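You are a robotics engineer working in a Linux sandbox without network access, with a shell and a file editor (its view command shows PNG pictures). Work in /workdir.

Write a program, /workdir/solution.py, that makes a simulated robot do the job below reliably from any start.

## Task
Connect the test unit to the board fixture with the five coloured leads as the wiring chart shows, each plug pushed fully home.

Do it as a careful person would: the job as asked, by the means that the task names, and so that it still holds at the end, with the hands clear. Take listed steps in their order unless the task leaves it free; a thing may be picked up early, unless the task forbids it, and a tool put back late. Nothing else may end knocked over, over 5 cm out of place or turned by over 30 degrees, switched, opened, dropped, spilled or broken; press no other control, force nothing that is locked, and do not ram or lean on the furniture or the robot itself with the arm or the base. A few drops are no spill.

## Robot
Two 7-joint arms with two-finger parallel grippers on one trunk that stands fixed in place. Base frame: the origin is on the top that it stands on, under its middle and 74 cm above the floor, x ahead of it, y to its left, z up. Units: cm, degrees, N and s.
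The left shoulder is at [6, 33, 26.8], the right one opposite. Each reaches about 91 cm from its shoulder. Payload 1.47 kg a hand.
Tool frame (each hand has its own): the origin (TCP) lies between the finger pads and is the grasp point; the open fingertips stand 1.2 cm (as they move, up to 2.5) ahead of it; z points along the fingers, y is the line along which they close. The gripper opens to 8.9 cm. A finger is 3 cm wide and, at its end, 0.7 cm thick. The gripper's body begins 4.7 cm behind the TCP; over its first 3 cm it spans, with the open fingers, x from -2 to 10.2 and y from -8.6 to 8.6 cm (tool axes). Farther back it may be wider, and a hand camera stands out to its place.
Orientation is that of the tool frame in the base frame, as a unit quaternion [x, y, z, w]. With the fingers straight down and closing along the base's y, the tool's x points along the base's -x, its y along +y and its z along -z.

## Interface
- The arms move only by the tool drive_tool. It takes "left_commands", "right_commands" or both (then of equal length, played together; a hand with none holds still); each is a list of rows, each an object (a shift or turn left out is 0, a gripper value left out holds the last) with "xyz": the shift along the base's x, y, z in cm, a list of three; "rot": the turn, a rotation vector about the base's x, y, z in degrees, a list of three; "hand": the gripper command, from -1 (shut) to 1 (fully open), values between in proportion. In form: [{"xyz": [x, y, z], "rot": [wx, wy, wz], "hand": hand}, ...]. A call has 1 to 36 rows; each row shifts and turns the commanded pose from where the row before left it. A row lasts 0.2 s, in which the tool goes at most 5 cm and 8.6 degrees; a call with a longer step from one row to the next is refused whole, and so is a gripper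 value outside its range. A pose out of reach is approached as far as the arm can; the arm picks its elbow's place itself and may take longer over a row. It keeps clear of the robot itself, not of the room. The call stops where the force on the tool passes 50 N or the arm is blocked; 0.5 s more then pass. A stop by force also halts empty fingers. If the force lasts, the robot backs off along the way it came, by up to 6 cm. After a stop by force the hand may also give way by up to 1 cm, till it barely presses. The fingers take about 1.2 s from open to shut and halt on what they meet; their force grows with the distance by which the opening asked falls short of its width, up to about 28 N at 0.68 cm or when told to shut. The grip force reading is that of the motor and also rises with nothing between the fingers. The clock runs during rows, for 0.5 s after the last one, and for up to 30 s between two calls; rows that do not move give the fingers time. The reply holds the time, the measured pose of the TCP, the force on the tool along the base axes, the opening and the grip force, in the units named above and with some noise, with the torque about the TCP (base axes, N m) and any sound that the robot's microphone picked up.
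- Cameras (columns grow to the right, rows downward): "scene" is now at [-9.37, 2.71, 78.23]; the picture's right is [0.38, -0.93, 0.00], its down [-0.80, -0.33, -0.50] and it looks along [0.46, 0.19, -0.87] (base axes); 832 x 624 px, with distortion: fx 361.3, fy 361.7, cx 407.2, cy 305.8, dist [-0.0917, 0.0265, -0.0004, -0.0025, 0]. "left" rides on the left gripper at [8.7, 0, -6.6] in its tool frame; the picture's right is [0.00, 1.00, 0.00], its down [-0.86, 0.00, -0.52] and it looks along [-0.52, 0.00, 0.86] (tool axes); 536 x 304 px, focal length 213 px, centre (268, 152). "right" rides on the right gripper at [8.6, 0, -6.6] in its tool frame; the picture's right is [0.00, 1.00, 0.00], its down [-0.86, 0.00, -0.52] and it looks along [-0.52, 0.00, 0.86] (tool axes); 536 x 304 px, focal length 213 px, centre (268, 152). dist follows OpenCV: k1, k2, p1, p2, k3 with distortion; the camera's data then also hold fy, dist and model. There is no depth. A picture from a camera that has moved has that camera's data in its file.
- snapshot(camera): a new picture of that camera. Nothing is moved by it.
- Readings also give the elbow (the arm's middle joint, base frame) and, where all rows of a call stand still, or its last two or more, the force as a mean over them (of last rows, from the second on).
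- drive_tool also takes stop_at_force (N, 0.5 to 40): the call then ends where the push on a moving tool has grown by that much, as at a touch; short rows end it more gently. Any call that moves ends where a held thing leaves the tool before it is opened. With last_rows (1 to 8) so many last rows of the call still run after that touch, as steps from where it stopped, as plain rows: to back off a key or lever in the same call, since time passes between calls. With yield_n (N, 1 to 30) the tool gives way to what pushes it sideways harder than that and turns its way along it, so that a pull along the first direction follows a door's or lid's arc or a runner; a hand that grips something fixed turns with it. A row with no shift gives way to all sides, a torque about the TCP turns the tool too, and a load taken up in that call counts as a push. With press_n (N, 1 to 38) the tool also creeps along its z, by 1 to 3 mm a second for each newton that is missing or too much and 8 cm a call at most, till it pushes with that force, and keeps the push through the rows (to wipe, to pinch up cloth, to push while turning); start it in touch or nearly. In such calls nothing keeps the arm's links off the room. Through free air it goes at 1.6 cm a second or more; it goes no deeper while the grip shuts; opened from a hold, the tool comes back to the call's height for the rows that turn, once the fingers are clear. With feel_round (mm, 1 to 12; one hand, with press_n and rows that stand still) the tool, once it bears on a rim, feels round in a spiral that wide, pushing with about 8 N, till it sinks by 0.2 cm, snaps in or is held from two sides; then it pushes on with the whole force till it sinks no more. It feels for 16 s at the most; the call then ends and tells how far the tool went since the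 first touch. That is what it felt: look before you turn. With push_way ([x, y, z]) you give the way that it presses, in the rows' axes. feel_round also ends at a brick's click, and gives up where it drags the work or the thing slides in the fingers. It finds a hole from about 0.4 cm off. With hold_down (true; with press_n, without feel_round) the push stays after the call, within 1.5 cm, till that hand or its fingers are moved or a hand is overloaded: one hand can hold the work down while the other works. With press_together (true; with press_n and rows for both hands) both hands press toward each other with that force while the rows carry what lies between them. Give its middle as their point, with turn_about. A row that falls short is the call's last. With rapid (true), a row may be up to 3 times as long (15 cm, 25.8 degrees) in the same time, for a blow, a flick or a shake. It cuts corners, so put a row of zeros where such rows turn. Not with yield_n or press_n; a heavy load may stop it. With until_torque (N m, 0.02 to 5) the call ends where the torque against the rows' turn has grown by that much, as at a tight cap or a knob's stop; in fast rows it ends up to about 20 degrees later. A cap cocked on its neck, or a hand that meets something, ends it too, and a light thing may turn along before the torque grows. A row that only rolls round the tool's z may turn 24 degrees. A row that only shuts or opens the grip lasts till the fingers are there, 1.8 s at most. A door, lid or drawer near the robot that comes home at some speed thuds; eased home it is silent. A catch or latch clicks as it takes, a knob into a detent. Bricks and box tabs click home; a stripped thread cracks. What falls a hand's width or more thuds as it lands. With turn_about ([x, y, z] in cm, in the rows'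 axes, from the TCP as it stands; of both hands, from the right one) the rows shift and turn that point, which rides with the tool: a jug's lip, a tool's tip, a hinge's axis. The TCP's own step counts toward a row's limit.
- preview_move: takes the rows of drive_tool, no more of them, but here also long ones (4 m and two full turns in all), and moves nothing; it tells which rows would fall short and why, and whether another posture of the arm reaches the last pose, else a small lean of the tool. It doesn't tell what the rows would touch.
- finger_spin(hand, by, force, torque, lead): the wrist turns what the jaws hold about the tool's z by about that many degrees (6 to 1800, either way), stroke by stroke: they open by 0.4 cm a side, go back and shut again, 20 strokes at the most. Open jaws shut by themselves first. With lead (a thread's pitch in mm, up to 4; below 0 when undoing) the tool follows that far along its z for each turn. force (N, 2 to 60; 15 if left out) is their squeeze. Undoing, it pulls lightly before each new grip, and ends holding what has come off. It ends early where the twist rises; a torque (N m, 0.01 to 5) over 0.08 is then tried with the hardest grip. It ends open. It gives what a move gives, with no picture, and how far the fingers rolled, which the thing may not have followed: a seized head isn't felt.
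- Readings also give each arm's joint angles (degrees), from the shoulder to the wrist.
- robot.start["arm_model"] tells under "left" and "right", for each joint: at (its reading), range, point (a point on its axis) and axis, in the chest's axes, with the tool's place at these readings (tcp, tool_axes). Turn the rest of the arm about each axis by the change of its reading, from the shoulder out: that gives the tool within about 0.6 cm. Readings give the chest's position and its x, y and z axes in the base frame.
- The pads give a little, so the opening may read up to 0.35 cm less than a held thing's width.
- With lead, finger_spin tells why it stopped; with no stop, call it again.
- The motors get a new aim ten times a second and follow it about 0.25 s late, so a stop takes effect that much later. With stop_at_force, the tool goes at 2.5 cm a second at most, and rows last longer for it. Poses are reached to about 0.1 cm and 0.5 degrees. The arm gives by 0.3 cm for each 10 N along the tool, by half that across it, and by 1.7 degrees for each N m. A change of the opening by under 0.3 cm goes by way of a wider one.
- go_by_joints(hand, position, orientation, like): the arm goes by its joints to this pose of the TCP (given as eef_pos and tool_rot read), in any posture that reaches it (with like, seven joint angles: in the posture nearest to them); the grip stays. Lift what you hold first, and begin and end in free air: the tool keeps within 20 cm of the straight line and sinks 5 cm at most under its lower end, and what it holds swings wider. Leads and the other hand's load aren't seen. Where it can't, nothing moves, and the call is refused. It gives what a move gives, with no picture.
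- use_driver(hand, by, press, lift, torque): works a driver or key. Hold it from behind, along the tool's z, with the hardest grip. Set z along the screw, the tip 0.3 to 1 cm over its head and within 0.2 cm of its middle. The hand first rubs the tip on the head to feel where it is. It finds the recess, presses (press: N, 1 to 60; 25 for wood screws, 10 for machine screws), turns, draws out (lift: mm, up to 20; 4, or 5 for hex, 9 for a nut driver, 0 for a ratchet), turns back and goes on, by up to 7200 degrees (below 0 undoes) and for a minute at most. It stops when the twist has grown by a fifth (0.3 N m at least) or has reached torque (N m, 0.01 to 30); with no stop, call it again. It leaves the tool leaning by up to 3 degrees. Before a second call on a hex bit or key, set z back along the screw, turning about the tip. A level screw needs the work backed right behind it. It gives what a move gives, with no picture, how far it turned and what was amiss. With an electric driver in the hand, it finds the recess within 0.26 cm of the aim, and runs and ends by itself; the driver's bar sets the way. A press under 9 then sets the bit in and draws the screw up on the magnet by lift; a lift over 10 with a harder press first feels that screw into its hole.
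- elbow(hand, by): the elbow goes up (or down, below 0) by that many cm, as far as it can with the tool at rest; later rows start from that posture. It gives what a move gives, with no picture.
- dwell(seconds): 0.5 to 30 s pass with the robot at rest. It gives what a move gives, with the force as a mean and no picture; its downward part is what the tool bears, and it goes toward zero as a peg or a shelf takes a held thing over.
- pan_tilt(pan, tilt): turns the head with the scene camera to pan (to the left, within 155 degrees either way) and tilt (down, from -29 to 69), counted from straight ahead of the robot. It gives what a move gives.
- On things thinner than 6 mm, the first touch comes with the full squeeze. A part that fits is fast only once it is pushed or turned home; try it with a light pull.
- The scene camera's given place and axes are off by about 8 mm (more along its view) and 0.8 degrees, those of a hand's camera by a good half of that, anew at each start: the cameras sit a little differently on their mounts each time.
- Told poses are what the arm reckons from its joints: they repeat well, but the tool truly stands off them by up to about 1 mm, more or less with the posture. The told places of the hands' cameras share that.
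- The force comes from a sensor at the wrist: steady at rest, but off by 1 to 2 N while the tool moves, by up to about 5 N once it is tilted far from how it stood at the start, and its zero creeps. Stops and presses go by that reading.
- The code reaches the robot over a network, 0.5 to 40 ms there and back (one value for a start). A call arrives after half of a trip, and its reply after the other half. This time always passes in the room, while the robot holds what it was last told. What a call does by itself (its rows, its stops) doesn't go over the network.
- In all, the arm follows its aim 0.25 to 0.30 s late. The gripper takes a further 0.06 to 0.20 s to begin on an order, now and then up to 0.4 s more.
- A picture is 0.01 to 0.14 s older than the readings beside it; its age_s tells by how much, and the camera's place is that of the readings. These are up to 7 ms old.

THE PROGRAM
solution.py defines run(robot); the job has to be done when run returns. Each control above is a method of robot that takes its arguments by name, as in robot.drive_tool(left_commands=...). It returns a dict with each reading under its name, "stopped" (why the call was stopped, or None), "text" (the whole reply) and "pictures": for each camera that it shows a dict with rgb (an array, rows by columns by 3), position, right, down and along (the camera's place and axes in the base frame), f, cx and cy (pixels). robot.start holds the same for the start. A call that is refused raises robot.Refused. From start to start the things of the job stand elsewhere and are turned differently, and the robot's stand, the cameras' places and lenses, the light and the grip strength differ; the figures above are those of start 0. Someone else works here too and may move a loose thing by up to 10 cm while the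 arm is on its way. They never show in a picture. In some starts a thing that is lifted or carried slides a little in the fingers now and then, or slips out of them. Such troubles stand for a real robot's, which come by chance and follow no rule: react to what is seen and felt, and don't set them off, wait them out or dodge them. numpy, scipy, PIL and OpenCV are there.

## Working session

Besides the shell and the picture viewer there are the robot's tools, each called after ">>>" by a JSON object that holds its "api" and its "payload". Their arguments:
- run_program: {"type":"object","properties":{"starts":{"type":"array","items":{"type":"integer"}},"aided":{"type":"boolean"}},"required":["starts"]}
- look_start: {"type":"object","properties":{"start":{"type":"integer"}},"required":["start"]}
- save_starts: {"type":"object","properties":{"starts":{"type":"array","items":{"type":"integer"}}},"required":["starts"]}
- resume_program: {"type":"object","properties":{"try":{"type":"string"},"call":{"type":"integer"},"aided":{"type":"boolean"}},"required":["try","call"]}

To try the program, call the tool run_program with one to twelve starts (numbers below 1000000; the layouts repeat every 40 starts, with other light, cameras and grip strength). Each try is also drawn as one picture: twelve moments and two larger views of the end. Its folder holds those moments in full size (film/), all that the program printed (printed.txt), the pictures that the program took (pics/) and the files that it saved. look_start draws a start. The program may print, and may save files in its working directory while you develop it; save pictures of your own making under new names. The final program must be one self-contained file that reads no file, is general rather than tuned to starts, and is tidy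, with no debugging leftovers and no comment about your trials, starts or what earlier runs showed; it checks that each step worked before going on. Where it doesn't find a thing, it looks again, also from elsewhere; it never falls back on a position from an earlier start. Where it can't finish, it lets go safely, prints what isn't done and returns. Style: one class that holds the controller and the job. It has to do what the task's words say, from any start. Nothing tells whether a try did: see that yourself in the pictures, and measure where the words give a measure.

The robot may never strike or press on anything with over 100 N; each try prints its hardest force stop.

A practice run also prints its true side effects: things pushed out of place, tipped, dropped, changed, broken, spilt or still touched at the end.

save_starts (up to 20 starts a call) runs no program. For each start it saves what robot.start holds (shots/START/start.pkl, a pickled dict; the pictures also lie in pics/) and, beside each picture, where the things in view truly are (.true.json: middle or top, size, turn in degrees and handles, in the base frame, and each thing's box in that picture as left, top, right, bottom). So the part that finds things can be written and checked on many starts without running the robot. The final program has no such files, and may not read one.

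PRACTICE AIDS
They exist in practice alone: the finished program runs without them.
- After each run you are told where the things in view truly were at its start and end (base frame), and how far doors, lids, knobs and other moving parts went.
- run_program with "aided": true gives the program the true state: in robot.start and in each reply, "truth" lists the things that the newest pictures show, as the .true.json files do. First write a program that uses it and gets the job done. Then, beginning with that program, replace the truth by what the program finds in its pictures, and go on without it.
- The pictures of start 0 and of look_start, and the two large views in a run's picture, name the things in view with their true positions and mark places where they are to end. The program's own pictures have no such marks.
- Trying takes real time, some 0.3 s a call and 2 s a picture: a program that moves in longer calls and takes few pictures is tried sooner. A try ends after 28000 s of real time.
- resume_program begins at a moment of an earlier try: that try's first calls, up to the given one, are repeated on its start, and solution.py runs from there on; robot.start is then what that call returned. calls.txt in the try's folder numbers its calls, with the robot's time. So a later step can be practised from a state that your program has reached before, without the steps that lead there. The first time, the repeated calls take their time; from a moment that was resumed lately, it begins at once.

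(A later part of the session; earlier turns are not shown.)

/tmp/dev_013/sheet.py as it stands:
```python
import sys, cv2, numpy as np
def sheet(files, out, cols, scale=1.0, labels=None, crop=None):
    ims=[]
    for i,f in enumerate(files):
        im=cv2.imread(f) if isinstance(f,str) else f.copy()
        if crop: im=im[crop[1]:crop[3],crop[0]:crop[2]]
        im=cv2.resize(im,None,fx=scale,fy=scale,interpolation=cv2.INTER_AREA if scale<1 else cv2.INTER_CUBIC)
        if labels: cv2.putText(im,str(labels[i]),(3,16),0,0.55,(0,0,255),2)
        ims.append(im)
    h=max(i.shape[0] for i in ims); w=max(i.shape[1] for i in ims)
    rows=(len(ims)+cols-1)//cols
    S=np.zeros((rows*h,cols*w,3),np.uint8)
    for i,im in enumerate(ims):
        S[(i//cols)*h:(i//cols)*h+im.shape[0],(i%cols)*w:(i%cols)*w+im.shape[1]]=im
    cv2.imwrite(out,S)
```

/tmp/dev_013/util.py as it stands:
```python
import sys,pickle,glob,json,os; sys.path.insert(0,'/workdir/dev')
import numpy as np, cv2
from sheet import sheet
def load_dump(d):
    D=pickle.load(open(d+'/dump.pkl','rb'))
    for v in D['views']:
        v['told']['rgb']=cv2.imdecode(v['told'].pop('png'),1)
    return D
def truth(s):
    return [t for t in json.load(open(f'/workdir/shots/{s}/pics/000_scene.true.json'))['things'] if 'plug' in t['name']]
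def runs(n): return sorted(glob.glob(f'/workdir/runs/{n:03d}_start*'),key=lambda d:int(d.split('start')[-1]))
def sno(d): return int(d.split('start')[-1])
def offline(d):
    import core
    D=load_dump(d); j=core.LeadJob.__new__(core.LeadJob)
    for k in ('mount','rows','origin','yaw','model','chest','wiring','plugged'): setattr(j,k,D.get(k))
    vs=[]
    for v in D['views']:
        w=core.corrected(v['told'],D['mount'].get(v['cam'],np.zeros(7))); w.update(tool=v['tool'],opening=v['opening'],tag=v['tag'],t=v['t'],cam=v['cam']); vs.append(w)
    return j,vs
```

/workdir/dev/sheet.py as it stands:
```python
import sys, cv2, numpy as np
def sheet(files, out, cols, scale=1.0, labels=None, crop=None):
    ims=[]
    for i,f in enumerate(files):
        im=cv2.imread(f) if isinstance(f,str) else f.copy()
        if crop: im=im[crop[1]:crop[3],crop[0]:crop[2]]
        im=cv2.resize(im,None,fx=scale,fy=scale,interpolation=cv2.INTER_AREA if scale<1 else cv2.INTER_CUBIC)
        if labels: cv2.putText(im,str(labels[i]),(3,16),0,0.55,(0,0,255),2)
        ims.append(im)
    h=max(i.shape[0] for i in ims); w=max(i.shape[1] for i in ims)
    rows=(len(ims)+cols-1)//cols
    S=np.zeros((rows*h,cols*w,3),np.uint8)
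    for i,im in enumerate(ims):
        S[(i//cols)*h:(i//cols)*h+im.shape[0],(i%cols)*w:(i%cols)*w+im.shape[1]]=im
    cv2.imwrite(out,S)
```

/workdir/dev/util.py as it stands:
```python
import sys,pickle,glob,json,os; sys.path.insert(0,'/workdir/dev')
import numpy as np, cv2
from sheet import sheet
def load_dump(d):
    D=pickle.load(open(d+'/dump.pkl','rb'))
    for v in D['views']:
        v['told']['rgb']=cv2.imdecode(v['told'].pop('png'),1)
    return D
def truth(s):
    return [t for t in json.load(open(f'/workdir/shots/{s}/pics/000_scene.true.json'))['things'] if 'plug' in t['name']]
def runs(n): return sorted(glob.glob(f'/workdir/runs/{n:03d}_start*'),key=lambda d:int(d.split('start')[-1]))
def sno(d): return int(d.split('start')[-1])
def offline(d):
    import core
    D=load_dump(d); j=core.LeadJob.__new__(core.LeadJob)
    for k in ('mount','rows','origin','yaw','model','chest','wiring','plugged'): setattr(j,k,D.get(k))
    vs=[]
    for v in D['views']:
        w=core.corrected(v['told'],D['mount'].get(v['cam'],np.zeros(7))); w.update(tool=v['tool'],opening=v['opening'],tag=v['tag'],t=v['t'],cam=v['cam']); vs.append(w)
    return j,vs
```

>>> {"api": "run_program", "payload": {"starts": [83,84,87,91,92,94,60,61,63,64,65,67]}}

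```text
start 83: the program ran to its end; ended at 489 s after 260 calls; force stops 0; side effects: none; picture: runs/019_start83/film.png
truly, at the start (base frame, cm): yellow test lead middle [42.6, 2.2, 0.3]; yellow plug middle [26.2, -15.6, 0.7], turned 93.0 degrees; yellow plug middle [58.9, 20.1, 0.7], turned 26.0 degrees; red test lead middle [32.8, -0.5, 0.3]; red plug middle [19.7, -20.5, 0.7], turned 139.0 degrees; red plug middle [47.5, 18.5, 0.7], turned 43.0 degrees; green test lead middle [41.2, 9.9, 0.4]; green plug middle [26.3, -9.0, 0.7], turned 51.0 degrees; green plug middle [56.0, 28.8, 0.7], turned 94.0 degrees; black test lead middle [23.8, 7.3, 0.3]; black plug middle [6.6, -9.7, 0.7], turned 26.0 degrees; black plug middle [41.0, 24.4, 0.7], turned 50.0 degrees; blue test lead middle [29.2, 14.7, 0.3]; blue plug middle [11.7, -2.1, 0.7], turned 16.0 degrees; blue plug middle [46.6, 31.5, 0.7], turned 47.0 degrees; wiring chart middle [44.0, 70.7, 13.3], turned 35.0 degrees
truly, at the end (base frame, cm): yellow test lead middle [34.8, 11.2, 1.9]; yellow plug middle [19.3, 12.5, 4.0], turned 18.0 degrees; yellow plug middle [34.3, 27.5, 4.0], turned 51.0 degrees; red test lead middle [30.9, 8.1, 1.9]; red plug middle [13.9, 7.1, 4.0], turned 37.0 degrees; red plug middle [31.7, 24.7, 4.0], turned 13.0 degrees; green test lead middle [40.8, 17.2, 1.8]; green plug middle [24.7, 17.9, 4.0], turned -116.0 degrees; green plug middle [39.7, 32.8, 4.0], turned 28.0 degrees; black test lead middle [34.5, 12.6, 1.8]; black plug middle [16.6, 9.8, 4.0], turned -27.0 degrees; black plug middle [37.0, 30.2, 4.0], turned -165.0 degrees; blue test lead middle [39.6, 17.6, 1.8]; blue plug middle [22.0, 15.2, 4.0], turned -128.0 degrees; blue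 plug middle [42.4, 35.5, 4.0], turned 22.0 degrees

start 84: the program ran to its end; ended at 460 s after 246 calls; force stops 0; side effects: none; picture: runs/019_start84/film.png
truly, at the start (base frame, cm): yellow test lead middle [49.4, 16.6, 0.4]; yellow plug middle [30.9, 1.4, 0.7], turned 37.0 degrees; yellow plug middle [65.8, 34.4, 0.7], turned -51.0 degrees; red test lead middle [46.0, 7.8, 0.3]; red plug middle [27.1, -7.2, 0.7], turned 76.0 degrees; red plug middle [63.8, 24.3, 0.7], turned -92.0 degrees; green test lead middle [43.5, 11.2, 0.3]; green plug middle [32.2, -9.9, 0.7], turned 59.0 degrees; green plug middle [56.5, 31.4, 0.7], turned 49.0 degrees; black test lead middle [30.3, 9.3, 0.3]; black plug middle [15.0, -9.5, 0.7], turned -7.0 degrees; black plug middle [45.6, 28.0, 0.7], turned -56.0 degrees; blue test lead middle [37.2, 20.1, 0.3]; blue plug middle [20.5, 2.7, 0.7], turned 18.0 degrees; blue plug middle [54.1, 37.4, 0.7], turned 66.0 degrees; wiring chart middle [50.2, 71.1, 13.3], turned 31.0 degrees
truly, at the end (base frame, cm): yellow test lead middle [38.7, 15.0, 1.8]; yellow plug middle [22.9, 16.0, 4.0], turned -146.0 degrees; yellow plug middle [37.9, 31.0, 4.0], turned 155.0 degrees; red test lead middle [34.2, 11.3, 2.2]; red plug middle [17.5, 10.7, 4.0], turned 6.0 degrees; red plug middle [35.2, 28.3, 4.0], turned 126.0 degrees; green test lead middle [44.3, 20.7, 1.9]; green plug middle [28.2, 21.4, 4.0], turned -104.0 degrees; green plug middle [43.2, 36.4, 4.0], turned -27.0 degrees; black test lead middle [38.0, 16.0, 1.9]; black plug middle [20.2, 13.3, 4.0], turned -104.0 degrees; black plug middle [40.6, 33.6, 4.0], turned -77.0 degrees; blue test lead middle [43.0, 21.2, 1.8]; blue plug middle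 [25.5, 18.7, 4.0], turned -124.0 degrees; blue plug middle [45.9, 39.1, 4.0], turned 79.0 degrees

start 87: the program ran to its end; ended at 580 s after 303 calls; force stops 0; side effects: none; picture: runs/019_start87/film.png
truly, at the start (base frame, cm): yellow test lead middle [50.3, 17.1, 0.3]; yellow plug middle [33.2, -0.1, 0.7], turned 88.0 degrees; yellow plug middle [67.4, 34.2, 0.7], turned 29.0 degrees; red test lead middle [39.3, 0.7, 0.3]; red plug middle [22.2, -16.4, 0.7], turned 40.0 degrees; red plug middle [56.4, 17.9, 0.7], turned 5.0 degrees; green test lead middle [33.6, 16.7, 0.4]; green plug middle [22.4, -4.6, 0.7], turned 113.0 degrees; green plug middle [46.0, 37.4, 0.7], turned 24.0 degrees; black test lead middle [31.0, 10.5, 0.3]; black plug middle [13.4, -5.6, 0.7], turned 21.0 degrees; black plug middle [48.3, 27.2, 0.7], turned 42.0 degrees; blue test lead middle [36.7, 20.8, 0.3]; blue plug middle [18.7, 5.0, 0.7], turned 8.0 degrees; blue plug middle [54.5, 37.1, 0.7], turned 39.0 degrees; wiring chart middle [41.6, 69.7, 13.3], turned 27.0 degrees
truly, at the end (base frame, cm): yellow test lead middle [35.0, 11.3, 1.9]; yellow plug middle [19.3, 12.5, 4.0], turned 180.0 degrees; yellow plug middle [34.3, 27.5, 4.0], turned 139.0 degrees; red test lead middle [30.8, 7.9, 2.1]; red plug middle [13.9, 7.1, 4.0], turned -102.0 degrees; red plug middle [31.6, 24.8, 4.0], turned -131.0 degrees; green test lead middle [40.7, 17.1, 1.7]; green plug middle [24.7, 17.8, 4.0], turned -142.0 degrees; green plug middle [39.7, 32.9, 4.0], turned 34.0 degrees; black test lead middle [34.5, 12.5, 2.0]; black plug middle [16.6, 9.8, 4.0], turned -137.0 degrees; black plug middle [37.0, 30.2, 4.0], turned 55.0 degrees; blue test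 lead middle [39.7, 17.9, 1.8]; blue plug middle [22.0, 15.2, 4.0], turned -133.0 degrees; blue plug middle [42.4, 35.5, 4.0], turned 98.0 degrees

start 91: the program ran to its end; ended at 453 s after 242 calls; force stops 0; side effects: none; picture: runs/019_start91/film.png
truly, at the start (base frame, cm): yellow test lead middle [48.3, 7.8, 0.3]; yellow plug middle [31.5, -9.6, 0.7], turned 89.0 degrees; yellow plug middle [65.1, 25.2, 0.7], turned 29.0 degrees; red test lead middle [38.9, 6.8, 0.3]; red plug middle [19.9, -7.4, 0.7], turned 22.0 degrees; red plug middle [56.4, 23.4, 0.7], turned 18.0 degrees; green test lead middle [40.7, 15.4, 0.3]; green plug middle [25.6, -3.5, 0.7], turned -44.0 degrees; green plug middle [56.4, 33.8, 0.7], turned 48.0 degrees; black test lead middle [29.7, 4.5, 0.3]; black plug middle [16.7, -15.8, 0.7], turned 59.0 degrees; black plug middle [42.9, 24.8, 0.7], turned 58.0 degrees; blue test lead middle [33.9, 22.7, 0.3]; blue plug middle [19.1, 3.6, 0.7], turned 25.0 degrees; blue plug middle [48.7, 41.9, 0.7], turned 55.0 degrees; wiring chart middle [32.0, 62.8, 13.3], turned 18.0 degrees
truly, at the end (base frame, cm): yellow test lead middle [34.9, 11.2, 2.0]; yellow plug middle [19.3, 12.5, 4.0], turned -123.0 degrees; yellow plug middle [34.3, 27.5, 4.0], turned 121.0 degrees; red test lead middle [30.7, 8.1, 1.9]; red plug middle [14.0, 7.1, 4.0], turned -134.0 degrees; red plug middle [31.7, 24.7, 4.0], turned 49.0 degrees; green test lead middle [41.0, 17.4, 1.9]; green plug middle [24.7, 17.9, 4.0], turned -135.0 degrees; green plug middle [39.7, 32.9, 4.0], turned 101.0 degrees; black test lead middle [34.1, 12.1, 2.0]; black plug middle [16.6, 9.8, 4.0], turned 30.0 degrees; black plug middle [37.1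, 30.1, 4.0], turned 35.0 degrees; blue test lead middle [39.7, 17.8, 1.8]; blue plug middle [22.0, 15.2, 4.0], turned -139.0 degrees; blue plug middle [42.4, 35.5, 4.0], turned 114.0 degrees

start 92: the program ran to its end; ended at 474 s after 250 calls; force stops 0; side effects: none; picture: runs/019_start92/film.png
truly, at the start (base frame, cm): yellow test lead middle [50.2, 16.7, 0.3]; yellow plug middle [37.2, -3.7, 0.7], turned 118.0 degrees; yellow plug middle [63.1, 37.2, 0.7], turned 94.0 degrees; red test lead middle [32.2, 5.4, 0.3]; red plug middle [14.5, -11.1, 0.7], turned 25.0 degrees; red plug middle [48.6, 23.2, 0.7], turned -20.0 degrees; green test lead middle [41.1, 9.5, 0.4]; green plug middle [25.9, -9.4, 0.7], turned 135.0 degrees; green plug middle [57.4, 27.3, 0.9], turned -37.0 degrees; black test lead middle [30.9, 11.9, 0.3]; black plug middle [14.3, -5.6, 0.7], turned 32.0 degrees; black plug middle [47.4, 29.6, 0.7], turned 51.0 degrees; blue test lead middle [35.1, 18.4, 0.3]; blue plug middle [18.5, 0.8, 0.7], turned 17.0 degrees; blue plug middle [51.6, 36.1, 0.7], turned 48.0 degrees; wiring chart middle [40.4, 72.3, 13.3], turned 36.0 degrees
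truly, at the end (base frame, cm): yellow test lead middle [34.9, 11.2, 2.0]; yellow plug middle [19.3, 12.5, 4.0], turned -131.0 degrees; yellow plug middle [34.3, 27.5, 4.0], turned 107.0 degrees; red test lead middle [30.5, 7.7, 1.8]; red plug middle [13.9, 7.1, 4.0], turned 41.0 degrees; red plug middle [31.6, 24.8, 4.0], turned 3.0 degrees; green test lead middle [40.8, 17.2, 1.9]; green plug middle [24.7, 17.9, 4.0], turned -114.0 degrees; green plug middle [39.7, 32.9, 4.0], turned -115.0 degrees; black test lead middle [34.5, 12.6, 1.9]; black plug middle [16.6, 9.8, 4.0], turned -118.0 degrees; black plug middle [37.0, 30.2, 4.0], turned 45.0 degrees; blue test lead middle [39.6, 17.7, 1.8]; blue plug middle [22.0, 15.2, 4.0], turned -137.0 degrees; blue plug middle [42.4, 35.5, 4.0], turned -146.0 degrees

start 94: the program ran to its end; ended at 509 s after 271 calls; force stops 0; side effects: none; picture: runs/019_start94/film.png
truly, at the start (base frame, cm): yellow test lead middle [49.9, 11.7, 0.3]; yellow plug middle [31.8, -4.2, 0.7], turned 84.0 degrees; yellow plug middle [68.1, 27.7, 0.7], turned 25.0 degrees; red test lead middle [36.2, 4.3, 0.3]; red plug middle [18.5, -12.2, 0.7], turned 38.0 degrees; red plug middle [54.1, 20.7, 0.7], turned 3.0 degrees; green test lead middle [44.2, 21.3, 0.3]; green plug middle [27.2, 4.1, 0.7], turned 28.0 degrees; green plug middle [59.7, 39.7, 0.7], turned 50.0 degrees; black test lead middle [29.9, 9.8, 0.3]; black plug middle [12.5, -7.0, 0.7], turned -37.0 degrees; black plug middle [47.0, 27.0, 0.7], turned -162.0 degrees; blue test lead middle [35.7, 19.7, 0.3]; blue plug middle [19.1, 2.1, 0.7], turned 19.0 degrees; blue plug middle [52.3, 37.3, 0.7], turned 46.0 degrees; wiring chart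 middle [31.5, 65.4, 13.3], turned 24.0 degrees
truly, at the end (base frame, cm): yellow test lead middle [34.1, 10.7, 2.1]; yellow plug middle [19.3, 12.5, 4.0], turned -142.0 degrees; yellow plug middle [34.3, 27.5, 4.0], turned 62.0 degrees; red test lead middle [31.6, 8.7, 2.2]; red plug middle [13.9, 7.1, 4.0], turned -98.0 degrees; red plug middle [31.6, 24.8, 4.0], turned 20.0 degrees; green test lead middle [41.0, 17.4, 1.9]; green plug middle [24.7, 17.9, 4.0], turned -145.0 degrees; green plug middle [39.7, 32.9, 4.0], turned 173.0 degrees; black test lead middle [34.4, 12.5, 1.9]; black plug middle [16.6, 9.8, 4.0], turned -129.0 degrees; black plug middle [37.0, 30.2, 4.0], turned 18.0 degrees; blue test lead middle [39.5, 17.6, 1.8]; blue plug middle [22.0, 15.2, 4.0], turned -149.0 degrees; blue plug middle [42.4, 35.5, 4.0], turned 65.0 degrees

start 60: the program ran to its end; ended at 460 s after 241 calls; force stops 0; side effects: none; picture: runs/019_start60/film.png
truly, at the start (base frame, cm): yellow test lead middle [50.9, 12.2, 0.3]; yellow plug middle [34.3, -4.2, 0.7], turned 85.0 degrees; yellow plug middle [65.5, 31.2, 0.7], turned 81.0 degrees; red test lead middle [40.6, 5.7, 0.4]; red plug middle [22.2, -9.8, 0.7], turned 97.0 degrees; red plug middle [60.2, 19.7, 0.7], turned 31.0 degrees; green test lead middle [47.6, 19.7, 0.3]; green plug middle [29.9, 3.2, 0.7], turned 32.0 degrees; green plug middle [65.3, 36.2, 0.7], turned 44.0 degrees; black test lead middle [35.1, 21.2, 0.3]; black plug middle [15.2, 7.5, 0.7], turned 32.0 degrees; black plug middle [55.1, 34.8, 0.7], turned 40.0 degrees; blue test lead middle [42.6, 22.8, 0.4]; blue plug middle [25.4, 8.6, 0.7], turned 80.0 degrees; blue plug middle [55.7, 42.2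, 0.7], turned 140.0 degrees; wiring chart middle [44.0, 82.1, 13.3], turned 31.0 degrees
truly, at the end (base frame, cm): yellow test lead middle [42.2, 18.4, 2.0]; yellow plug middle [26.4, 19.6, 4.0], turned -105.0 degrees; yellow plug middle [41.4, 34.5, 4.0], turned 39.0 degrees; red test lead middle [37.8, 15.0, 1.9]; red plug middle [21.0, 14.2, 4.0], turned -89.0 degrees; red plug middle [38.7, 31.9, 4.0], turned 70.0 degrees; green test lead middle [47.8, 24.2, 1.9]; green plug middle [31.8, 24.9, 4.0], turned -143.0 degrees; green plug middle [46.8, 39.9, 4.0], turned 177.0 degrees; black test lead middle [41.5, 19.6, 1.9]; black plug middle [23.7, 16.9, 4.0], turned -135.0 degrees; black plug middle [44.1, 37.2, 4.0], turned 65.0 degrees; blue test lead middle [46.7, 24.8, 1.8]; blue plug middle [29.1, 22.3, 4.0], turned -131.0 degrees; blue plug middle [49.4, 42.6, 4.0], turned 68.0 degrees

start 61: the program ran to its end; ended at 538 s after 276 calls; force stops 0; side effects: none; picture: runs/019_start61/film.png
truly, at the start (base frame, cm): yellow test lead middle [49.8, 13.4, 0.3]; yellow plug middle [33.1, -4.1, 0.7], turned 89.0 degrees; yellow plug middle [66.5, 30.9, 0.7], turned 30.0 degrees; red test lead middle [40.4, 8.2, 0.3]; red plug middle [24.0, -9.6, 0.7], turned 42.0 degrees; red plug middle [56.8, 26.0, 0.7], turned 7.0 degrees; green test lead middle [47.5, 20.9, 0.3]; green plug middle [29.4, 4.8, 0.7], turned 29.0 degrees; green plug middle [65.6, 37.0, 0.7], turned 40.0 degrees; black test lead middle [29.5, 17.8, 0.3]; black plug middle [13.3, -0.1, 0.7], turned 29.0 degrees; black plug middle [45.7, 35.9, 0.7], turned 54.0 degrees; blue test lead middle [37.8, 29.7, 0.3]; blue plug middle [20.8, 12.4, 0.7],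 turned 18.0 degrees; blue plug middle [54.6, 47.0, 0.7], turned 48.0 degrees; wiring chart middle [46.8, 72.8, 13.3], turned 23.0 degrees
truly, at the end (base frame, cm): yellow test lead middle [38.5, 14.7, 1.9]; yellow plug middle [22.9, 16.0, 4.0], turned -133.0 degrees; yellow plug middle [37.9, 31.0, 4.0], turned 78.0 degrees; red test lead middle [34.1, 11.3, 1.9]; red plug middle [17.5, 10.7, 4.0], turned -101.0 degrees; red plug middle [35.2, 28.3, 4.0], turned 44.0 degrees; green test lead middle [44.9, 21.6, 1.9]; green plug middle [28.2, 21.4, 4.0], turned -135.0 degrees; green plug middle [43.2, 36.4, 4.0], turned -168.0 degrees; black test lead middle [37.8, 15.9, 1.8]; black plug middle [20.2, 13.3, 4.0], turned -104.0 degrees; black plug middle [40.6, 33.7, 4.0], turned -135.0 degrees; blue test lead middle [43.1, 21.2, 1.9]; blue plug middle [25.6, 18.7, 4.0], turned -138.0 degrees; blue plug middle [45.9, 39.1, 4.0], turned 73.0 degrees

start 63: the program ran to its end; ended at 471 s after 243 calls; force stops 0; side effects: none; picture: runs/019_start63/film.png
truly, at the start (base frame, cm): yellow test lead middle [41.8, 0.8, 0.3]; yellow plug middle [24.8, -16.4, 0.7], turned 88.0 degrees; yellow plug middle [58.8, 18.1, 0.7], turned 29.0 degrees; red test lead middle [42.9, 11.2, 0.3]; red plug middle [27.2, -7.2, 0.7], turned 62.0 degrees; red plug middle [59.0, 29.2, 0.7], turned 10.0 degrees; green test lead middle [39.2, 17.2, 0.3]; green plug middle [23.2, -0.4, 0.7], turned 35.0 degrees; green plug middle [57.1, 33.0, 0.7], turned 2.0 degrees; black test lead middle [33.9, 7.9, 0.4]; black plug middle [21.5, -12.6, 0.7], turned 65.0 degrees; black plug middle [46.7, 28.4, 0.7], turned 56.0 degrees; blue test lead middle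 [36.4, 26.6, 0.3]; blue plug middle [22.5, 6.8, 0.7], turned 28.0 degrees; blue plug middle [50.1, 46.6, 0.7], turned 58.0 degrees
truly, at the end (base frame, cm): yellow test lead middle [35.2, 11.4, 2.0]; yellow plug middle [19.3, 12.5, 4.0], turned -94.0 degrees; yellow plug middle [34.3, 27.5, 4.0], turned 41.0 degrees; red test lead middle [30.6, 7.8, 1.8]; red plug middle [13.9, 7.1, 4.0], turned -137.0 degrees; red plug middle [31.6, 24.8, 4.0], turned 105.0 degrees; green test lead middle [41.3, 18.3, 1.8]; green plug middle [24.7, 17.9, 4.0], turned -126.0 degrees; green plug middle [39.7, 32.9, 4.0], turned 150.0 degrees; black test lead middle [34.5, 12.5, 2.1]; black plug middle [16.6, 9.8, 4.0], turned -27.0 degrees; black plug middle [37.0, 30.2, 4.0], turned -123.0 degrees; blue test lead middle [40.1, 18.3, 1.9]; blue plug middle [22.0, 15.2, 4.0], turned -149.0 degrees; blue plug middle [42.4, 35.5, 4.0], turned 20.0 degrees

start 64: the program ran to its end; ended at 456 s after 245 calls; force stops 0; side effects: none; picture: runs/019_start64/film.png
truly, at the start (base frame, cm): yellow test lead middle [50.7, 10.0, 0.3]; yellow plug middle [34.2, -7.7, 0.7], turned 90.0 degrees; yellow plug middle [67.2, 27.8, 0.7], turned 31.0 degrees; red test lead middle [46.0, 15.6, 0.3]; red plug middle [29.4, -2.0, 0.7], turned 42.0 degrees; red plug middle [62.6, 33.2, 0.7], turned 7.0 degrees; green test lead middle [46.0, 31.5, 0.3]; green plug middle [27.7, 15.6, 0.7], turned -57.0 degrees; green plug middle [64.4, 47.2, 0.7], turned -89.0 degrees; black test lead middle [36.1, 14.3, 0.3]; black plug middle [18.8, -2.7, 0.7], turned 26.0 degrees; black plug middle [53.3, 31.3, 0.7], turned 50.0 degrees; blue test lead middle [32.4, 21.5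, 0.3]; blue plug middle [14.1, 5.6, 0.7], turned 19.0 degrees; blue plug middle [50.9, 37.1, 0.7], turned 36.0 degrees; wiring chart middle [41.2, 74.9, 13.3], turned 25.0 degrees
truly, at the end (base frame, cm): yellow test lead middle [42.2, 18.5, 1.9]; yellow plug middle [26.4, 19.6, 4.0], turned -104.0 degrees; yellow plug middle [41.4, 34.5, 4.0], turned 61.0 degrees; red test lead middle [37.8, 15.0, 1.8]; red plug middle [21.0, 14.2, 4.0], turned -98.0 degrees; red plug middle [38.7, 31.9, 4.0], turned -143.0 degrees; green test lead middle [48.6, 25.4, 1.8]; green plug middle [31.8, 24.9, 4.0], turned -136.0 degrees; green plug middle [46.7, 39.9, 4.0], turned 179.0 degrees; black test lead middle [41.4, 19.5, 1.9]; black plug middle [23.7, 16.9, 4.0], turned -125.0 degrees; black plug middle [44.1, 37.2, 4.0], turned -135.0 degrees; blue test lead middle [46.1, 24.6, 1.8]; blue plug middle [29.1, 22.3, 4.0], turned -133.0 degrees; blue plug middle [49.4, 42.6, 4.0], turned -118.0 degrees

start 65: the program ran to its end; ended at 463 s after 243 calls; force stops 0; side effects: none; picture: runs/019_start65/film.png
truly, at the start (base frame, cm): yellow test lead middle [50.2, 11.3, 0.3]; yellow plug middle [33.3, -6.0, 0.7], turned 89.0 degrees; yellow plug middle [67.1, 28.6, 0.7], turned 29.0 degrees; red test lead middle [46.9, 15.2, 0.3]; red plug middle [29.9, -2.1, 0.7], turned 40.0 degrees; red plug middle [63.9, 32.3, 0.7], turned 5.0 degrees; green test lead middle [44.3, 26.2, 0.4]; green plug middle [31.6, 6.5, 0.7], turned 106.0 degrees; green plug middle [56.5, 46.7, 0.7], turned 71.0 degrees; black test lead middle [33.4, 22.4, 0.3]; black plug middle [12.6, 9.9, 0.7], turned -105.0 degrees; black plug middle [53.6, 35.8, 0.7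], turned -143.0 degrees; blue test lead middle [43.7, 25.2, 0.3]; blue plug middle [24.3, 11.2, 0.7], turned 6.0 degrees; blue plug middle [62.1, 40.7, 0.7], turned 45.0 degrees; wiring chart middle [53.8, 76.2, 13.3], turned 30.0 degrees
truly, at the end (base frame, cm): yellow test lead middle [42.2, 18.5, 1.9]; yellow plug middle [26.4, 19.6, 4.0], turned -87.0 degrees; yellow plug middle [41.4, 34.5, 4.0], turned 153.0 degrees; red test lead middle [38.0, 15.2, 1.9]; red plug middle [21.0, 14.2, 4.0], turned -88.0 degrees; red plug middle [38.7, 31.9, 4.0], turned 179.0 degrees; green test lead middle [48.0, 25.0, 1.7]; green plug middle [31.8, 24.9, 4.0], turned -111.0 degrees; green plug middle [46.8, 39.9, 4.0], turned -137.0 degrees; black test lead middle [41.3, 19.4, 1.8]; black plug middle [23.7, 16.9, 4.0], turned -136.0 degrees; black plug middle [44.1, 37.2, 4.0], turned 46.0 degrees; blue test lead middle [46.7, 24.6, 2.1]; blue plug middle [29.1, 22.3, 4.0], turned -145.0 degrees; blue plug middle [49.5, 42.6, 4.0], turned 153.0 degrees

start 67: the program ran to its end; ended at 536 s after 293 calls; force stops 0; side effects: none; picture: runs/019_start67/film.png
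truly, at the start (base frame, cm): yellow test lead middle [33.8, 1.4, 0.4]; yellow plug middle [14.4, -13.0, 0.7], turned 64.0 degrees; yellow plug middle [53.6, 15.2, 0.7], turned -51.0 degrees; red test lead middle [33.0, -1.6, 0.3]; red plug middle [18.1, -20.3, 0.7], turned 47.0 degrees; red plug middle [47.0, 18.0, 0.7], turned 61.0 degrees; green test lead middle [42.1, 9.7, 0.4]; green plug middle [25.2, -7.4, 0.7], turned 50.0 degrees; green plug middle [59.5, 26.4, 0.7], turned 84.0 degrees; black test lead middle [23.1, 6.5, 0.3]; black plug middle [3.2, -7.4, 0.7], turned -156.0 degrees; black plug middle [42.4, 21.1, 0.7], turned -147.0 degrees; blue test lead middle [34.4, 18.6, 0.3]; blue plug middle [15.3, 3.6, 0.7], turned -11.0 degrees; blue plug middle [53.2, 33.8, 0.7], turned 40.0 degrees; wiring chart middle [45.3, 70.5, 13.3], turned 33.0 degrees
truly, at the end (base frame, cm): yellow test lead middle [36.6, 13.4, 2.0]; yellow plug middle [19.3, 12.5, 4.0], turned 43.0 degrees; yellow plug middle [34.4, 27.5, 4.0], turned 26.0 degrees; red test lead middle [31.0, 8.2, 1.9]; red plug middle [13.9, 7.1, 4.0], turned -132.0 degrees; red plug middle [31.6, 24.8, 4.0], turned 28.0 degrees; green test lead middle [41.5, 18.2, 1.9]; green plug middle [24.7, 17.9, 4.0], turned -136.0 degrees; green plug middle [39.7, 32.9, 4.0], turned 89.0 degrees; black test lead middle [34.7, 13.4, 2.0]; black plug middle [16.6, 9.8, 4.0], turned -102.0 degrees; black plug middle [37.0, 30.2, 4.0], turned -87.0 degrees; blue test lead middle [38.7, 17.2, 1.8]; blue plug middle [22.0, 15.2, 4.0], turned -129.0 degrees; blue plug middle [42.4, 35.5, 4.0], turned 66.0 degrees
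```

```bash
cd /workdir/dev; python3 sl.py 19 | cut -c1-200; cat vw.py; ls ../runs/019_start87 ../runs/019_start87/film
```

```text
== 60 
END 10 460.4
(10 plain)
== 61 
52 PULL blue 0 [-16.2 2.4] left [26. 1.7] [26.1 7.7]
88 PULL blue 0 [-14.1 2.3] left [2.8 7.4] [7.8 18.4]
202 H black0 [-27. 5.1] R  cu0.79/0.0 snap
403 H yellow1 [25.4 21.6] L  NO[-0.01 0.07 0.19] rocked True -4.1
490 H red0 [-32.5 20.1] R  snap seated black 0 0.05 0.71
END 10 537.8
(7 plain)
== 63 
379 H green1 [33.5 13.6] L  caught 0.16 1.32 snap
END 10 470.6
(9 plain)
== 64 
167 H black1 [14.7 12.1] L  NO[-0.11 0.27 0.1] rocked True -2.1
END 10 455.5
(9 plain)
== 65 
END 10 463.1
(10 plain)
== 67 
51 PULL blue 0 [-21.3 4.9] right [-10.9 6.3] [-12.1 15.2]
70 PULL blue 0 [-21.3 4.9] right [-11. 6.3] [-12.2 15.3]
89 PULL blue 0 [-21.3 4.9] right [-11.2 6.3] [-12.4 15.2]
107 PULL blue 0 [-21.3 4.9] right [-10.8 6.3] [-12. 15.2]
204 H blue1 [26.2 10.2] L  caught 0.21 1.32 snap
486 H red0 [-30.3 23.1] R (0, 14, 0)
END 10 536.0
(9 plain)
== 83 
244 H green1 [24.8 15.7] L  NO[0.01 0.01 0.1] rocked True -3.6
326 H yellow1 [20.6 23.9] L  NO[0.01 0.08 0.09] rocked True -2.7
372 ROLL red 0 [-28.5 23.6] left [-0. -1. 0.]
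END 10 488.9
(8 plain)
== 84 
53 H black1 [11.8 8.8] L  NO[0. -0.09 0.3] rocked True -5.7
291 H yellow1 [26.3 18.9] L  NO[0.04 0.09 0.22] rocked True -4.3
END 10 460.5
(8 plain)
== 87 
93 H green1 [23.5 2.8] L (0, 0, 18) !left the tool@108
125 H black1 [18.2 11.4] L  cu0.74/0.31
143 H green1 [22.7 7.1] L  NO[-0.02 0.3 0.53] rocked True 6.5
488 H red0 [-32.1 23.8] R (0, 14, 0)
502 H red0 [-32. 23.8] L  put down at [-24.2 18.8 3.]
END 10 580.1
(9 plain)
== 91 
END 10 453.2
(10 plain)
== 92 
52 H black1 [19.2 9.] L  NO[0.07 0.09 0.07] rocked True -2.6
254 H green1 [24.7 17.7] L  NO[0.01 0.31 -0.16] rocked True 0.8
388 H yellow1 [26.3 16.9] L  NO[0.04 0.08 0.16] rocked True -3.9
END 10 473.7
(7 plain)
== 94 
249 H red1 [17.5 20.1] L  NO[0.08 0.06 0.28] rocked True -2.4
418 H red0 [-33. 17.9] R (0, 14, 0)
431 H red0 [-32.9 17.8] L  put down at [-24.3 18.8 3.]
END 10 509.3
(9 plain)
# vw.py run:start:t[,t..] ... : views nearest in time
from util import *
ims=[];labs=[]
for a in sys.argv[1:]:
    r,s,ts=a.split(':'); j,vs=offline(f'/workdir/runs/{int(r):03d}_start{s}')
    for t in ts.split(','):
        v=min(vs,key=lambda v:abs(v['t']-float(t))); ims.append(v['rgb'][:,:,::-1]); labs.append(f"{r}/{s} t{v['t']:.0f} {v['tag']}")
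sheet(ims,'/workdir/view/a.png',3 if len(ims)>4 else 2,1.0,labs)
../runs/019_start87:
calls.txt
dump.pkl
film
film.png
log.txt
pics
printed.txt
solution.py

../runs/019_start87/film:
00_0s.png
01_25s.png
02_52s.png
03_77s.png
04_106s.png
05_143s.png
06_191s.png
07_239s.png
08_300s.png
09_380s.png
10_471s.png
11_580s.png
```

View /workdir/runs/019_start87/film.png

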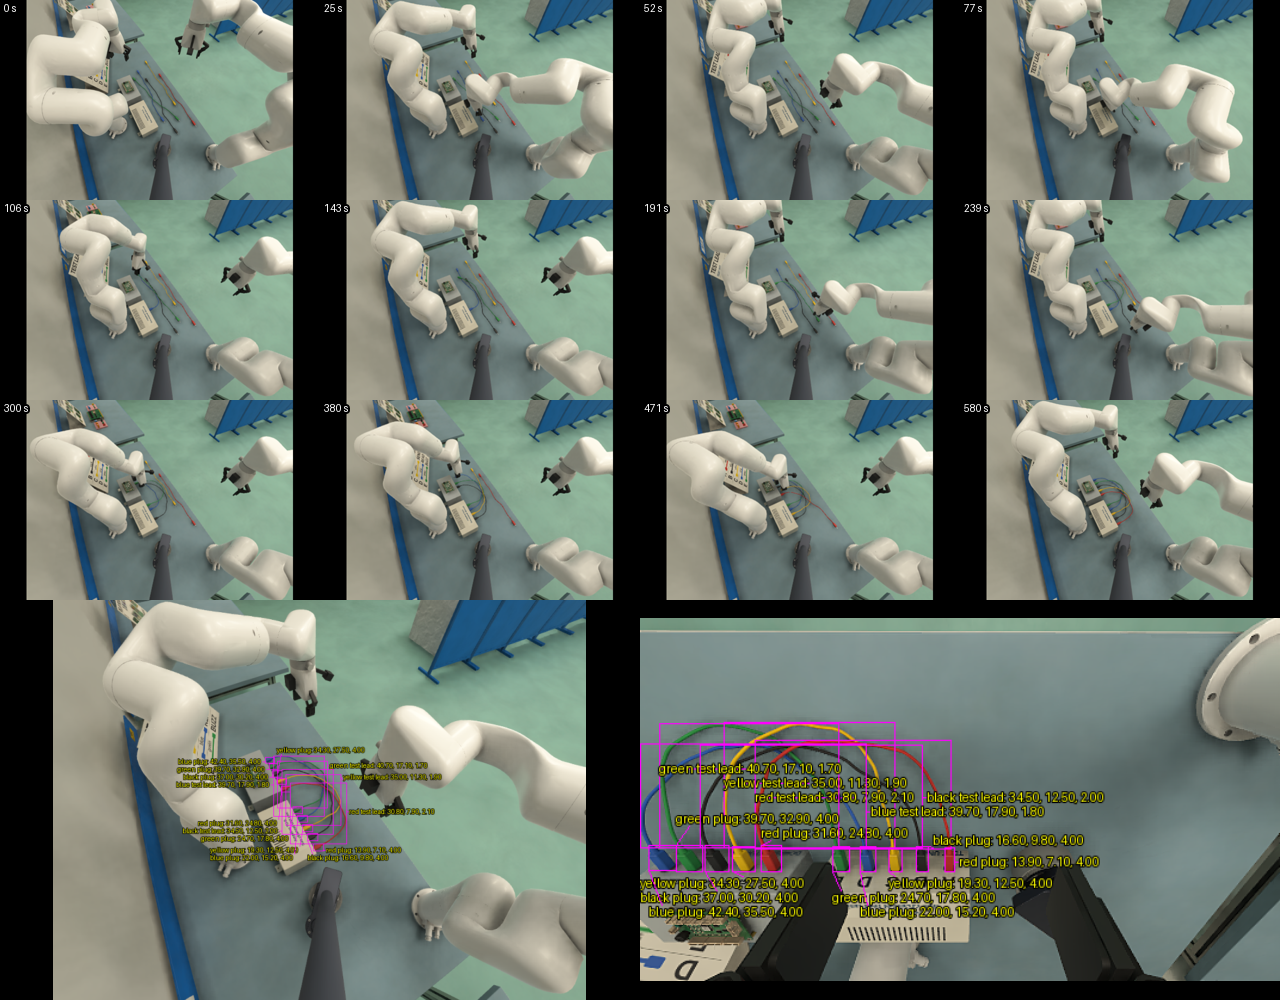

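```bash
cd /workdir/dev; cat > t17.py <<'E'
from util import *
j,vs=offline('/workdir/runs/019_start87')
sel=[v for v in vs if v['tag']=='read_chart'][-1:]+[v for v in vs if v['tag']=='inspect'][-2:]+[v for v in vs if v['tag']=='calibrate'][1:2]+[v for v in vs if v['tag']=='calibrate'][6:7]
sheet([v['rgb'][:,:,::-1] for v in sel],'/workdir/view/a.png',2,1.5,[v['tag'] for v in sel])
E
python3 t17.py; awk -F'[][]' '$2+0>45 && $2+0<135 || !/^  \[/' ../runs/019_start67/log.txt | head -70 | cut -c1-220
```

```text
chart ((0, 2, 4, 3, 1), (0, 1, 3, 4, 2)) [0.49 0.87]
STOCK 0 [('blue', -21, 5, 0.87, False), ('black', 10, 12, 0.84, True), ('blue', 26, 10, 0.86, True), ('red', 11, 17, 0.86, True), ('green', -22, 19, 0.88, True), ('black', -38, 4, 0.85, False), ('yellow', 13, 24, 0.89, T
  [50.8] l ->[36.01 16.13 27.91] h-0 e[ 0.1  -0.08 -0.09] F[0.1, 0.3, 0.0] o8.88 q[  1  21  -6  81   2  78 -50]   
PULL blue 0 [-21.3   4.9   0.6] right [-10.9   6.3   2.5] [-12.1  15.2   4. ]
  [54.2] r ->[-10.92   6.22  12.02] h88 e[-0.07  0.04  0.02] F[0.17, 0.74, -0.6] o2.16 q[ 61   8   6 126  -1  46  25]   
  [55.9] r ->[-10.83   6.26   4.17] h88 e[ 0.04 -0.01 -0.13] F[0.1, 0.1, 0.1] o2.16 q[ 61  18   6 129  -4  34  27]   
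  [57.7] r ->[-10.8    6.26   3.37] h88 e[0.06 0.01 0.87] F[0.1, -0.3, -0.2] o2.16 q[ 64  19   4 129  -2  32  26] NOT-ARRIVED stopped in row 7 (right hand): the force on the tool changed by as much as was asked; the  
  [58.9] r ->[-10.79   6.26   3.38] h88 e[0.01 0.01 0.01] F[0.24, -0.44, -0.23] o2.16 q[ 64  19   4 129  -2  32  26]   
  [60.2] r ->[-10.9    7.99  17.03] h88 e[-0.04 -0.03  0.03] F[0.4, 0.2, -0.1] o2.16 q[ 61   2   5 124   0  53  23]   
  [63.1] r ->[-20.96  18.49  23.93] h0 e[ 0.02  0.03 -0.07] F[0.0, 0.0, -0.2] o8.85 q[ 49 -27   5 141   3  66  97]   
  [64.7] l ->[20.99 18.43 24.01] h-0 e[-0.05  0.04  0.01] F[-0.1, 0.2, -0.1] o8.88 q[ 11   5  -1 109   0  66 -35]   
STOCK 0 [('black', 10, 11, 0.8, True), ('blue', -21, 5, 0.87, False), ('blue', 26, 10, 0.87, True), ('red', 11, 17, 0.86, True), ('green', -22, 19, 0.88, True), ('black', -38, 4, 0.83, False), ('yellow', 13, 24, 0.89, Tr
  [70.2] l ->[36.   15.99 28.07] h-0 e[-0.    0.01  0.07] F[0.1, -0.4, 0.0] o8.88 q[  1  21  -6  81   2  78 -50]   
PULL blue 0 [-21.3   4.9   0.6] right [-11.    6.3   2.5] [-12.2  15.3   4. ]
  [73.5] r ->[-10.87   6.27  12.08] h87 e[0.01 0.1  0.08] F[0.19, 0.75, -0.76] o2.16 q[ 59   8   8 126  -2  46  26]   
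  [75.3] r ->[-10.96   6.28   4.24] h87 e[ 0.01 -0.08 -0.06] F[-0.1, -0.1, -0.2] o2.16 q[ 63  18   4 129  -2  34  27]   
  [76.6] r ->[-10.93   6.27   3.85] h87 e[ 0.02 -0.05  1.35] F[0.3, 0.1, -0.3] o2.16 q[ 63  18   4 129  -3  33  27] NOT-ARRIVED stopped in row 4 (right hand): the force on the tool changed by as much as was asked; the  
  [77.7] r ->[-10.92   6.28   3.86] h87 e[0.01 0.   0.01] F[0.21, -0.1, -0.26] o2.16 q[ 63  18   4 129  -3  33  27]   
  [79.1] r ->[-10.91   8.    17.  ] h87 e[0. 0. 0.] F[-0.1, -0.2, -0.3] o2.16 q[ 60   2   5 125   0  53  23]   
  [82.0] r ->[-20.96  18.47  24.  ] h0 e[0.   0.05 0.  ] F[0.0, 0.3, -0.1] o8.88 q[ 49 -26   5 140   3  66  97]   
  [83.5] l ->[20.95 18.46 23.97] h-0 e[-0.06 -0.01 -0.03] F[0.0, -0.1, 0.1] o8.88 q[ 11   5   0 109   0  66 -35]   
STOCK 0 [('black', 10, 11, 0.84, True), ('blue', 26, 10, 0.87, True), ('red', 11, 17, 0.87, True), ('blue', -21, 5, 0.87, False), ('green', -22, 19, 0.89, True), ('black', -38, 4, 0.84, False), ('yellow', 13, 24, 0.89, T
  [88.7] l ->[35.99 15.98 27.93] h-0 e[-0.02  0.01 -0.07] F[-0.1, 0.0, 0.0] o8.88 q[  1  21  -6  81   2  78 -50]   
PULL blue 0 [-21.3   4.9   0.6] right [-11.2   6.3   2.5] [-12.4  15.2   4. ]
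  [92.0] r ->[-11.17   6.23  12.02] h87 e[-0.03  0.04  0.02] F[0.32, 0.48, -0.51] o2.24 q[ 60   8   8 127  -2  45  27]   
  [93.8] r ->[-11.14   6.24   4.29] h87 e[ 0.03 -0.03 -0.01] F[0.2, 0.1, 0.2] o2.24 q[ 62  17   5 130  -3  33  28]   
  [95.2] r ->[-11.17   6.28   3.77] h87 e[ 0.03 -0.08  1.27] F[0.3, -0.2, -0.3] o2.21 q[ 62  18   5 130  -3  32  28] NOT-ARRIVED stopped in row 4 (right hand): the force on the tool changed by as much as was asked; the  
  [96.3] r ->[-11.15   6.28   3.8 ] h87 e[0.02 0.02 0.03] F[0.45, -0.59, -0.33] o2.21 q[ 62  18   5 130  -3  32  28]   
  [97.6] r ->[-11.23   7.93  17.08] h87 e[-0.09  0.    0.08] F[0.4, 0.6, 0.0] o2.24 q[ 60   2   6 125   0  53  24]   
  [100.6] r ->[-21.    18.49  23.96] h-0 e[-0.01  0.01 -0.04] F[0.0, 0.4, -0.2] o8.88 q[ 48 -26   6 140   3  67  97]   
  [102.1] l ->[21.04 18.47 23.99] h-0 e[ 0.01  0.05 -0.01] F[0.1, 0.1, 0.4] o8.88 q[ 10   5   0 109   0  66 -35]   
STOCK 0 [('black', 10, 11, 0.82, True), ('blue', 26, 10, 0.86, True), ('red', 11, 17, 0.86, True), ('green', -22, 19, 0.88, True), ('black', -38, 4, 0.82, False), ('yellow', 13, 24, 0.9, True), ('blue', -21, 5, 0.88, Fal
  [107.3] l ->[36.   16.08 28.07] h-0 e[ 0.06 -0.05  0.07] F[-0.3, 0.1, 0.2] o8.88 q[  1  21  -5  81   2  78 -50]   
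PULL blue 0 [-21.3   4.9   0.6] right [-10.8   6.3   2.5] [-12.   15.2   4. ]
  [110.7] r ->[-10.8    6.26  12.05] h87 e[-0.05  0.02  0.05] F[0.3, 0.58, -0.33] o2.21 q[ 58   8   9 126  -2  46  26]   
  [112.4] r ->[-10.81   6.27   4.3 ] h87 e[-0.01 -0.07  0.  ] F[0.2, 0.2, 0.1] o2.21 q[ 62  18   6 129  -3  34  27]   
  [115.0] r ->[-10.68   6.26   2.76] h87 e[0.08 0.03 0.26] F[0.2, -0.2, -0.2] o2.16 q[ 62  20   5 129  -3  31  28] NOT-ARRIVED stopped in row 10 (right hand): the force on the tool changed by as much as was asked; the 
  [116.1] r ->[-10.67   6.26   2.78] h87 e[0.01 0.01 0.02] F[0.32, -0.24, -0.18] o2.16 q[ 62  20   5 129  -3  31  28]   
  [117.4] r ->[-10.74   8.04  16.99] h87 e[-0.02 -0.07 -0.01] F[0.3, 0.4, 0.0] o2.21 q[ 59   2   6 124   0  53  23]   
  [120.4] r ->[-20.96  18.41  24.04] h-0 e[-0.04  0.09  0.04] F[0.6, 0.4, -0.3] o8.88 q[ 48 -27   6 140   3  66  97]   
  [121.9] l ->[20.99 18.43 23.97] h-0 e[-0.05  0.04 -0.03] F[-0.1, 0.2, 0.2] o8.88 q[ 10   5   0 109   0  66 -35]   
STOCK 0 [('black', 10, 11, 0.81, True), ('blue', 26, 10, 0.86, True), ('red', 11, 17, 0.86, True), ('green', -22, 19, 0.88, True), ('black', -38, 4, 0.83, False), ('yellow', 13, 24, 0.89, True), ('green', 25, 20, 0.85, T
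  [127.8] r ->[-27.08  42.01  27.96] h0 e[-0.05 -0.06 -0.04] F[0.2, 0.4, -0.1] o8.88 q[ 34 -32 -18 136 -10  75  66]   
HANDLE black 1 [ 9.6 11.5] left (0, 0, 0) 127.8
  [131.3] l ->[ 9.06 11.37 12.06] h-98 e[0.03 0.06 0.06] F[0.2, 0.06, -0.3] o2.24 q[  17   -8    2  145    0   43 -124]   
closeup black [ 9.54 11.5   0.65] -9 0.87 0.0
  [133.1] l ->[ 8.96 11.47  4.47] h-99 e[ 0.05 -0.03 -0.01] F[0.0, 0.3, 0.2] o2.24 q[  17    4    2  148    0   29 -124]   
push black 1 snap [-0.09 -0.05  0.08] 1.29 152.7
STOCK 1 [('black', -27, 8, 0.84, True), ('blue', 26, 10, 0.88, True), ('red', 11, 17, 0.86, True), ('green', -22, 19, 0.89, True), ('yellow', 13, 24, 0.9, True), ('green', 25, 20, 0.85, True), ('yellow', -34, 16, 0.89, T
HANDLE black 0 [-27.2   7.5] right (0, 0, 0) 165.9
closeup black [-27.15   7.36   0.65] 159 0.84 0.0
push black 0 snap [-0.08  0.07  0.06] 1.32 191.0
STOCK 2 [('blue', 26, 10, 0.88, True), ('red', 11, 17, 0.87, True), ('green', -22, 19, 0.88, True), ('yellow', 13, 24, 0.9, True), ('green', 25, 20, 0.86, True), ('yellow', -34, 16, 0.9, True), ('blue', -21, 5, 0.87, Tru
HANDLE blue 1 [26.2 10.2] left (0, 0, 0) 204.3
closeup blue [26.06 10.22  0.65] -7 0.9 0.0
caught 0.21 1.32
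push blue 1 snap [-0.06  0.06  0.09] 1.32 228.1
STOCK 3 [('red', 11, 17, 0.85, True), ('green', -22, 19, 0.87, True), ('yellow', 13, 24, 0.89, True), ('green', 25, 20, 0.86, True), ('blue', -20, 5, 0.87, True), ('yellow', -34, 16, 0.89, True), ('red', -36, 24, 0.9, Tr
HANDLE red 1 [10.5 17. ] left (0, 0, 0) 242.8
closeup red [10.59 16.99  0.65] 2 0.91 0.0
push red 1 snap [-0.05  0.02  0.13] 1.32 267.4
STOCK 4 [('green', -22, 19, 0.87, True), ('yellow', 13, 24, 0.9, True), ('green', 25, 20, 0.85, True), ('blue', -20, 5, 0.87, True), ('yellow', -34, 16, 0.9, True), ('red', -33, 23, 0.9, True)]
HANDLE green 0 [-21.9  19.2] right (0, 0, 0) 281.1
closeup green [-21.8   19.13   0.65] -168 0.89 0.0
push green 0 snap [-0.04  0.22  0.09] 1.32 309.8
STOCK 5 [('yellow', 13, 24, 0.9, True), ('blue', -20, 5, 0.88, True), ('yellow', -34, 16, 0.9, True), ('green', 33, 21, 0.86, True), ('red', -30, 23, 0.9, True)]
HANDLE yellow 1 [13.4 23.5] left (0, 0, 0) 323.7
closeup yellow [13.36 23.56  0.65] -11 0.89 0.0
push yellow 1 snap [-0.01  0.02  0.17] 1.29 351.4
STOCK 6 [('yellow', -30, 16, 0.89, True), ('blue', -20, 5, 0.87, True), ('green', 33, 21, 0.85, True), ('red', -30, 23, 0.9, True)]
```

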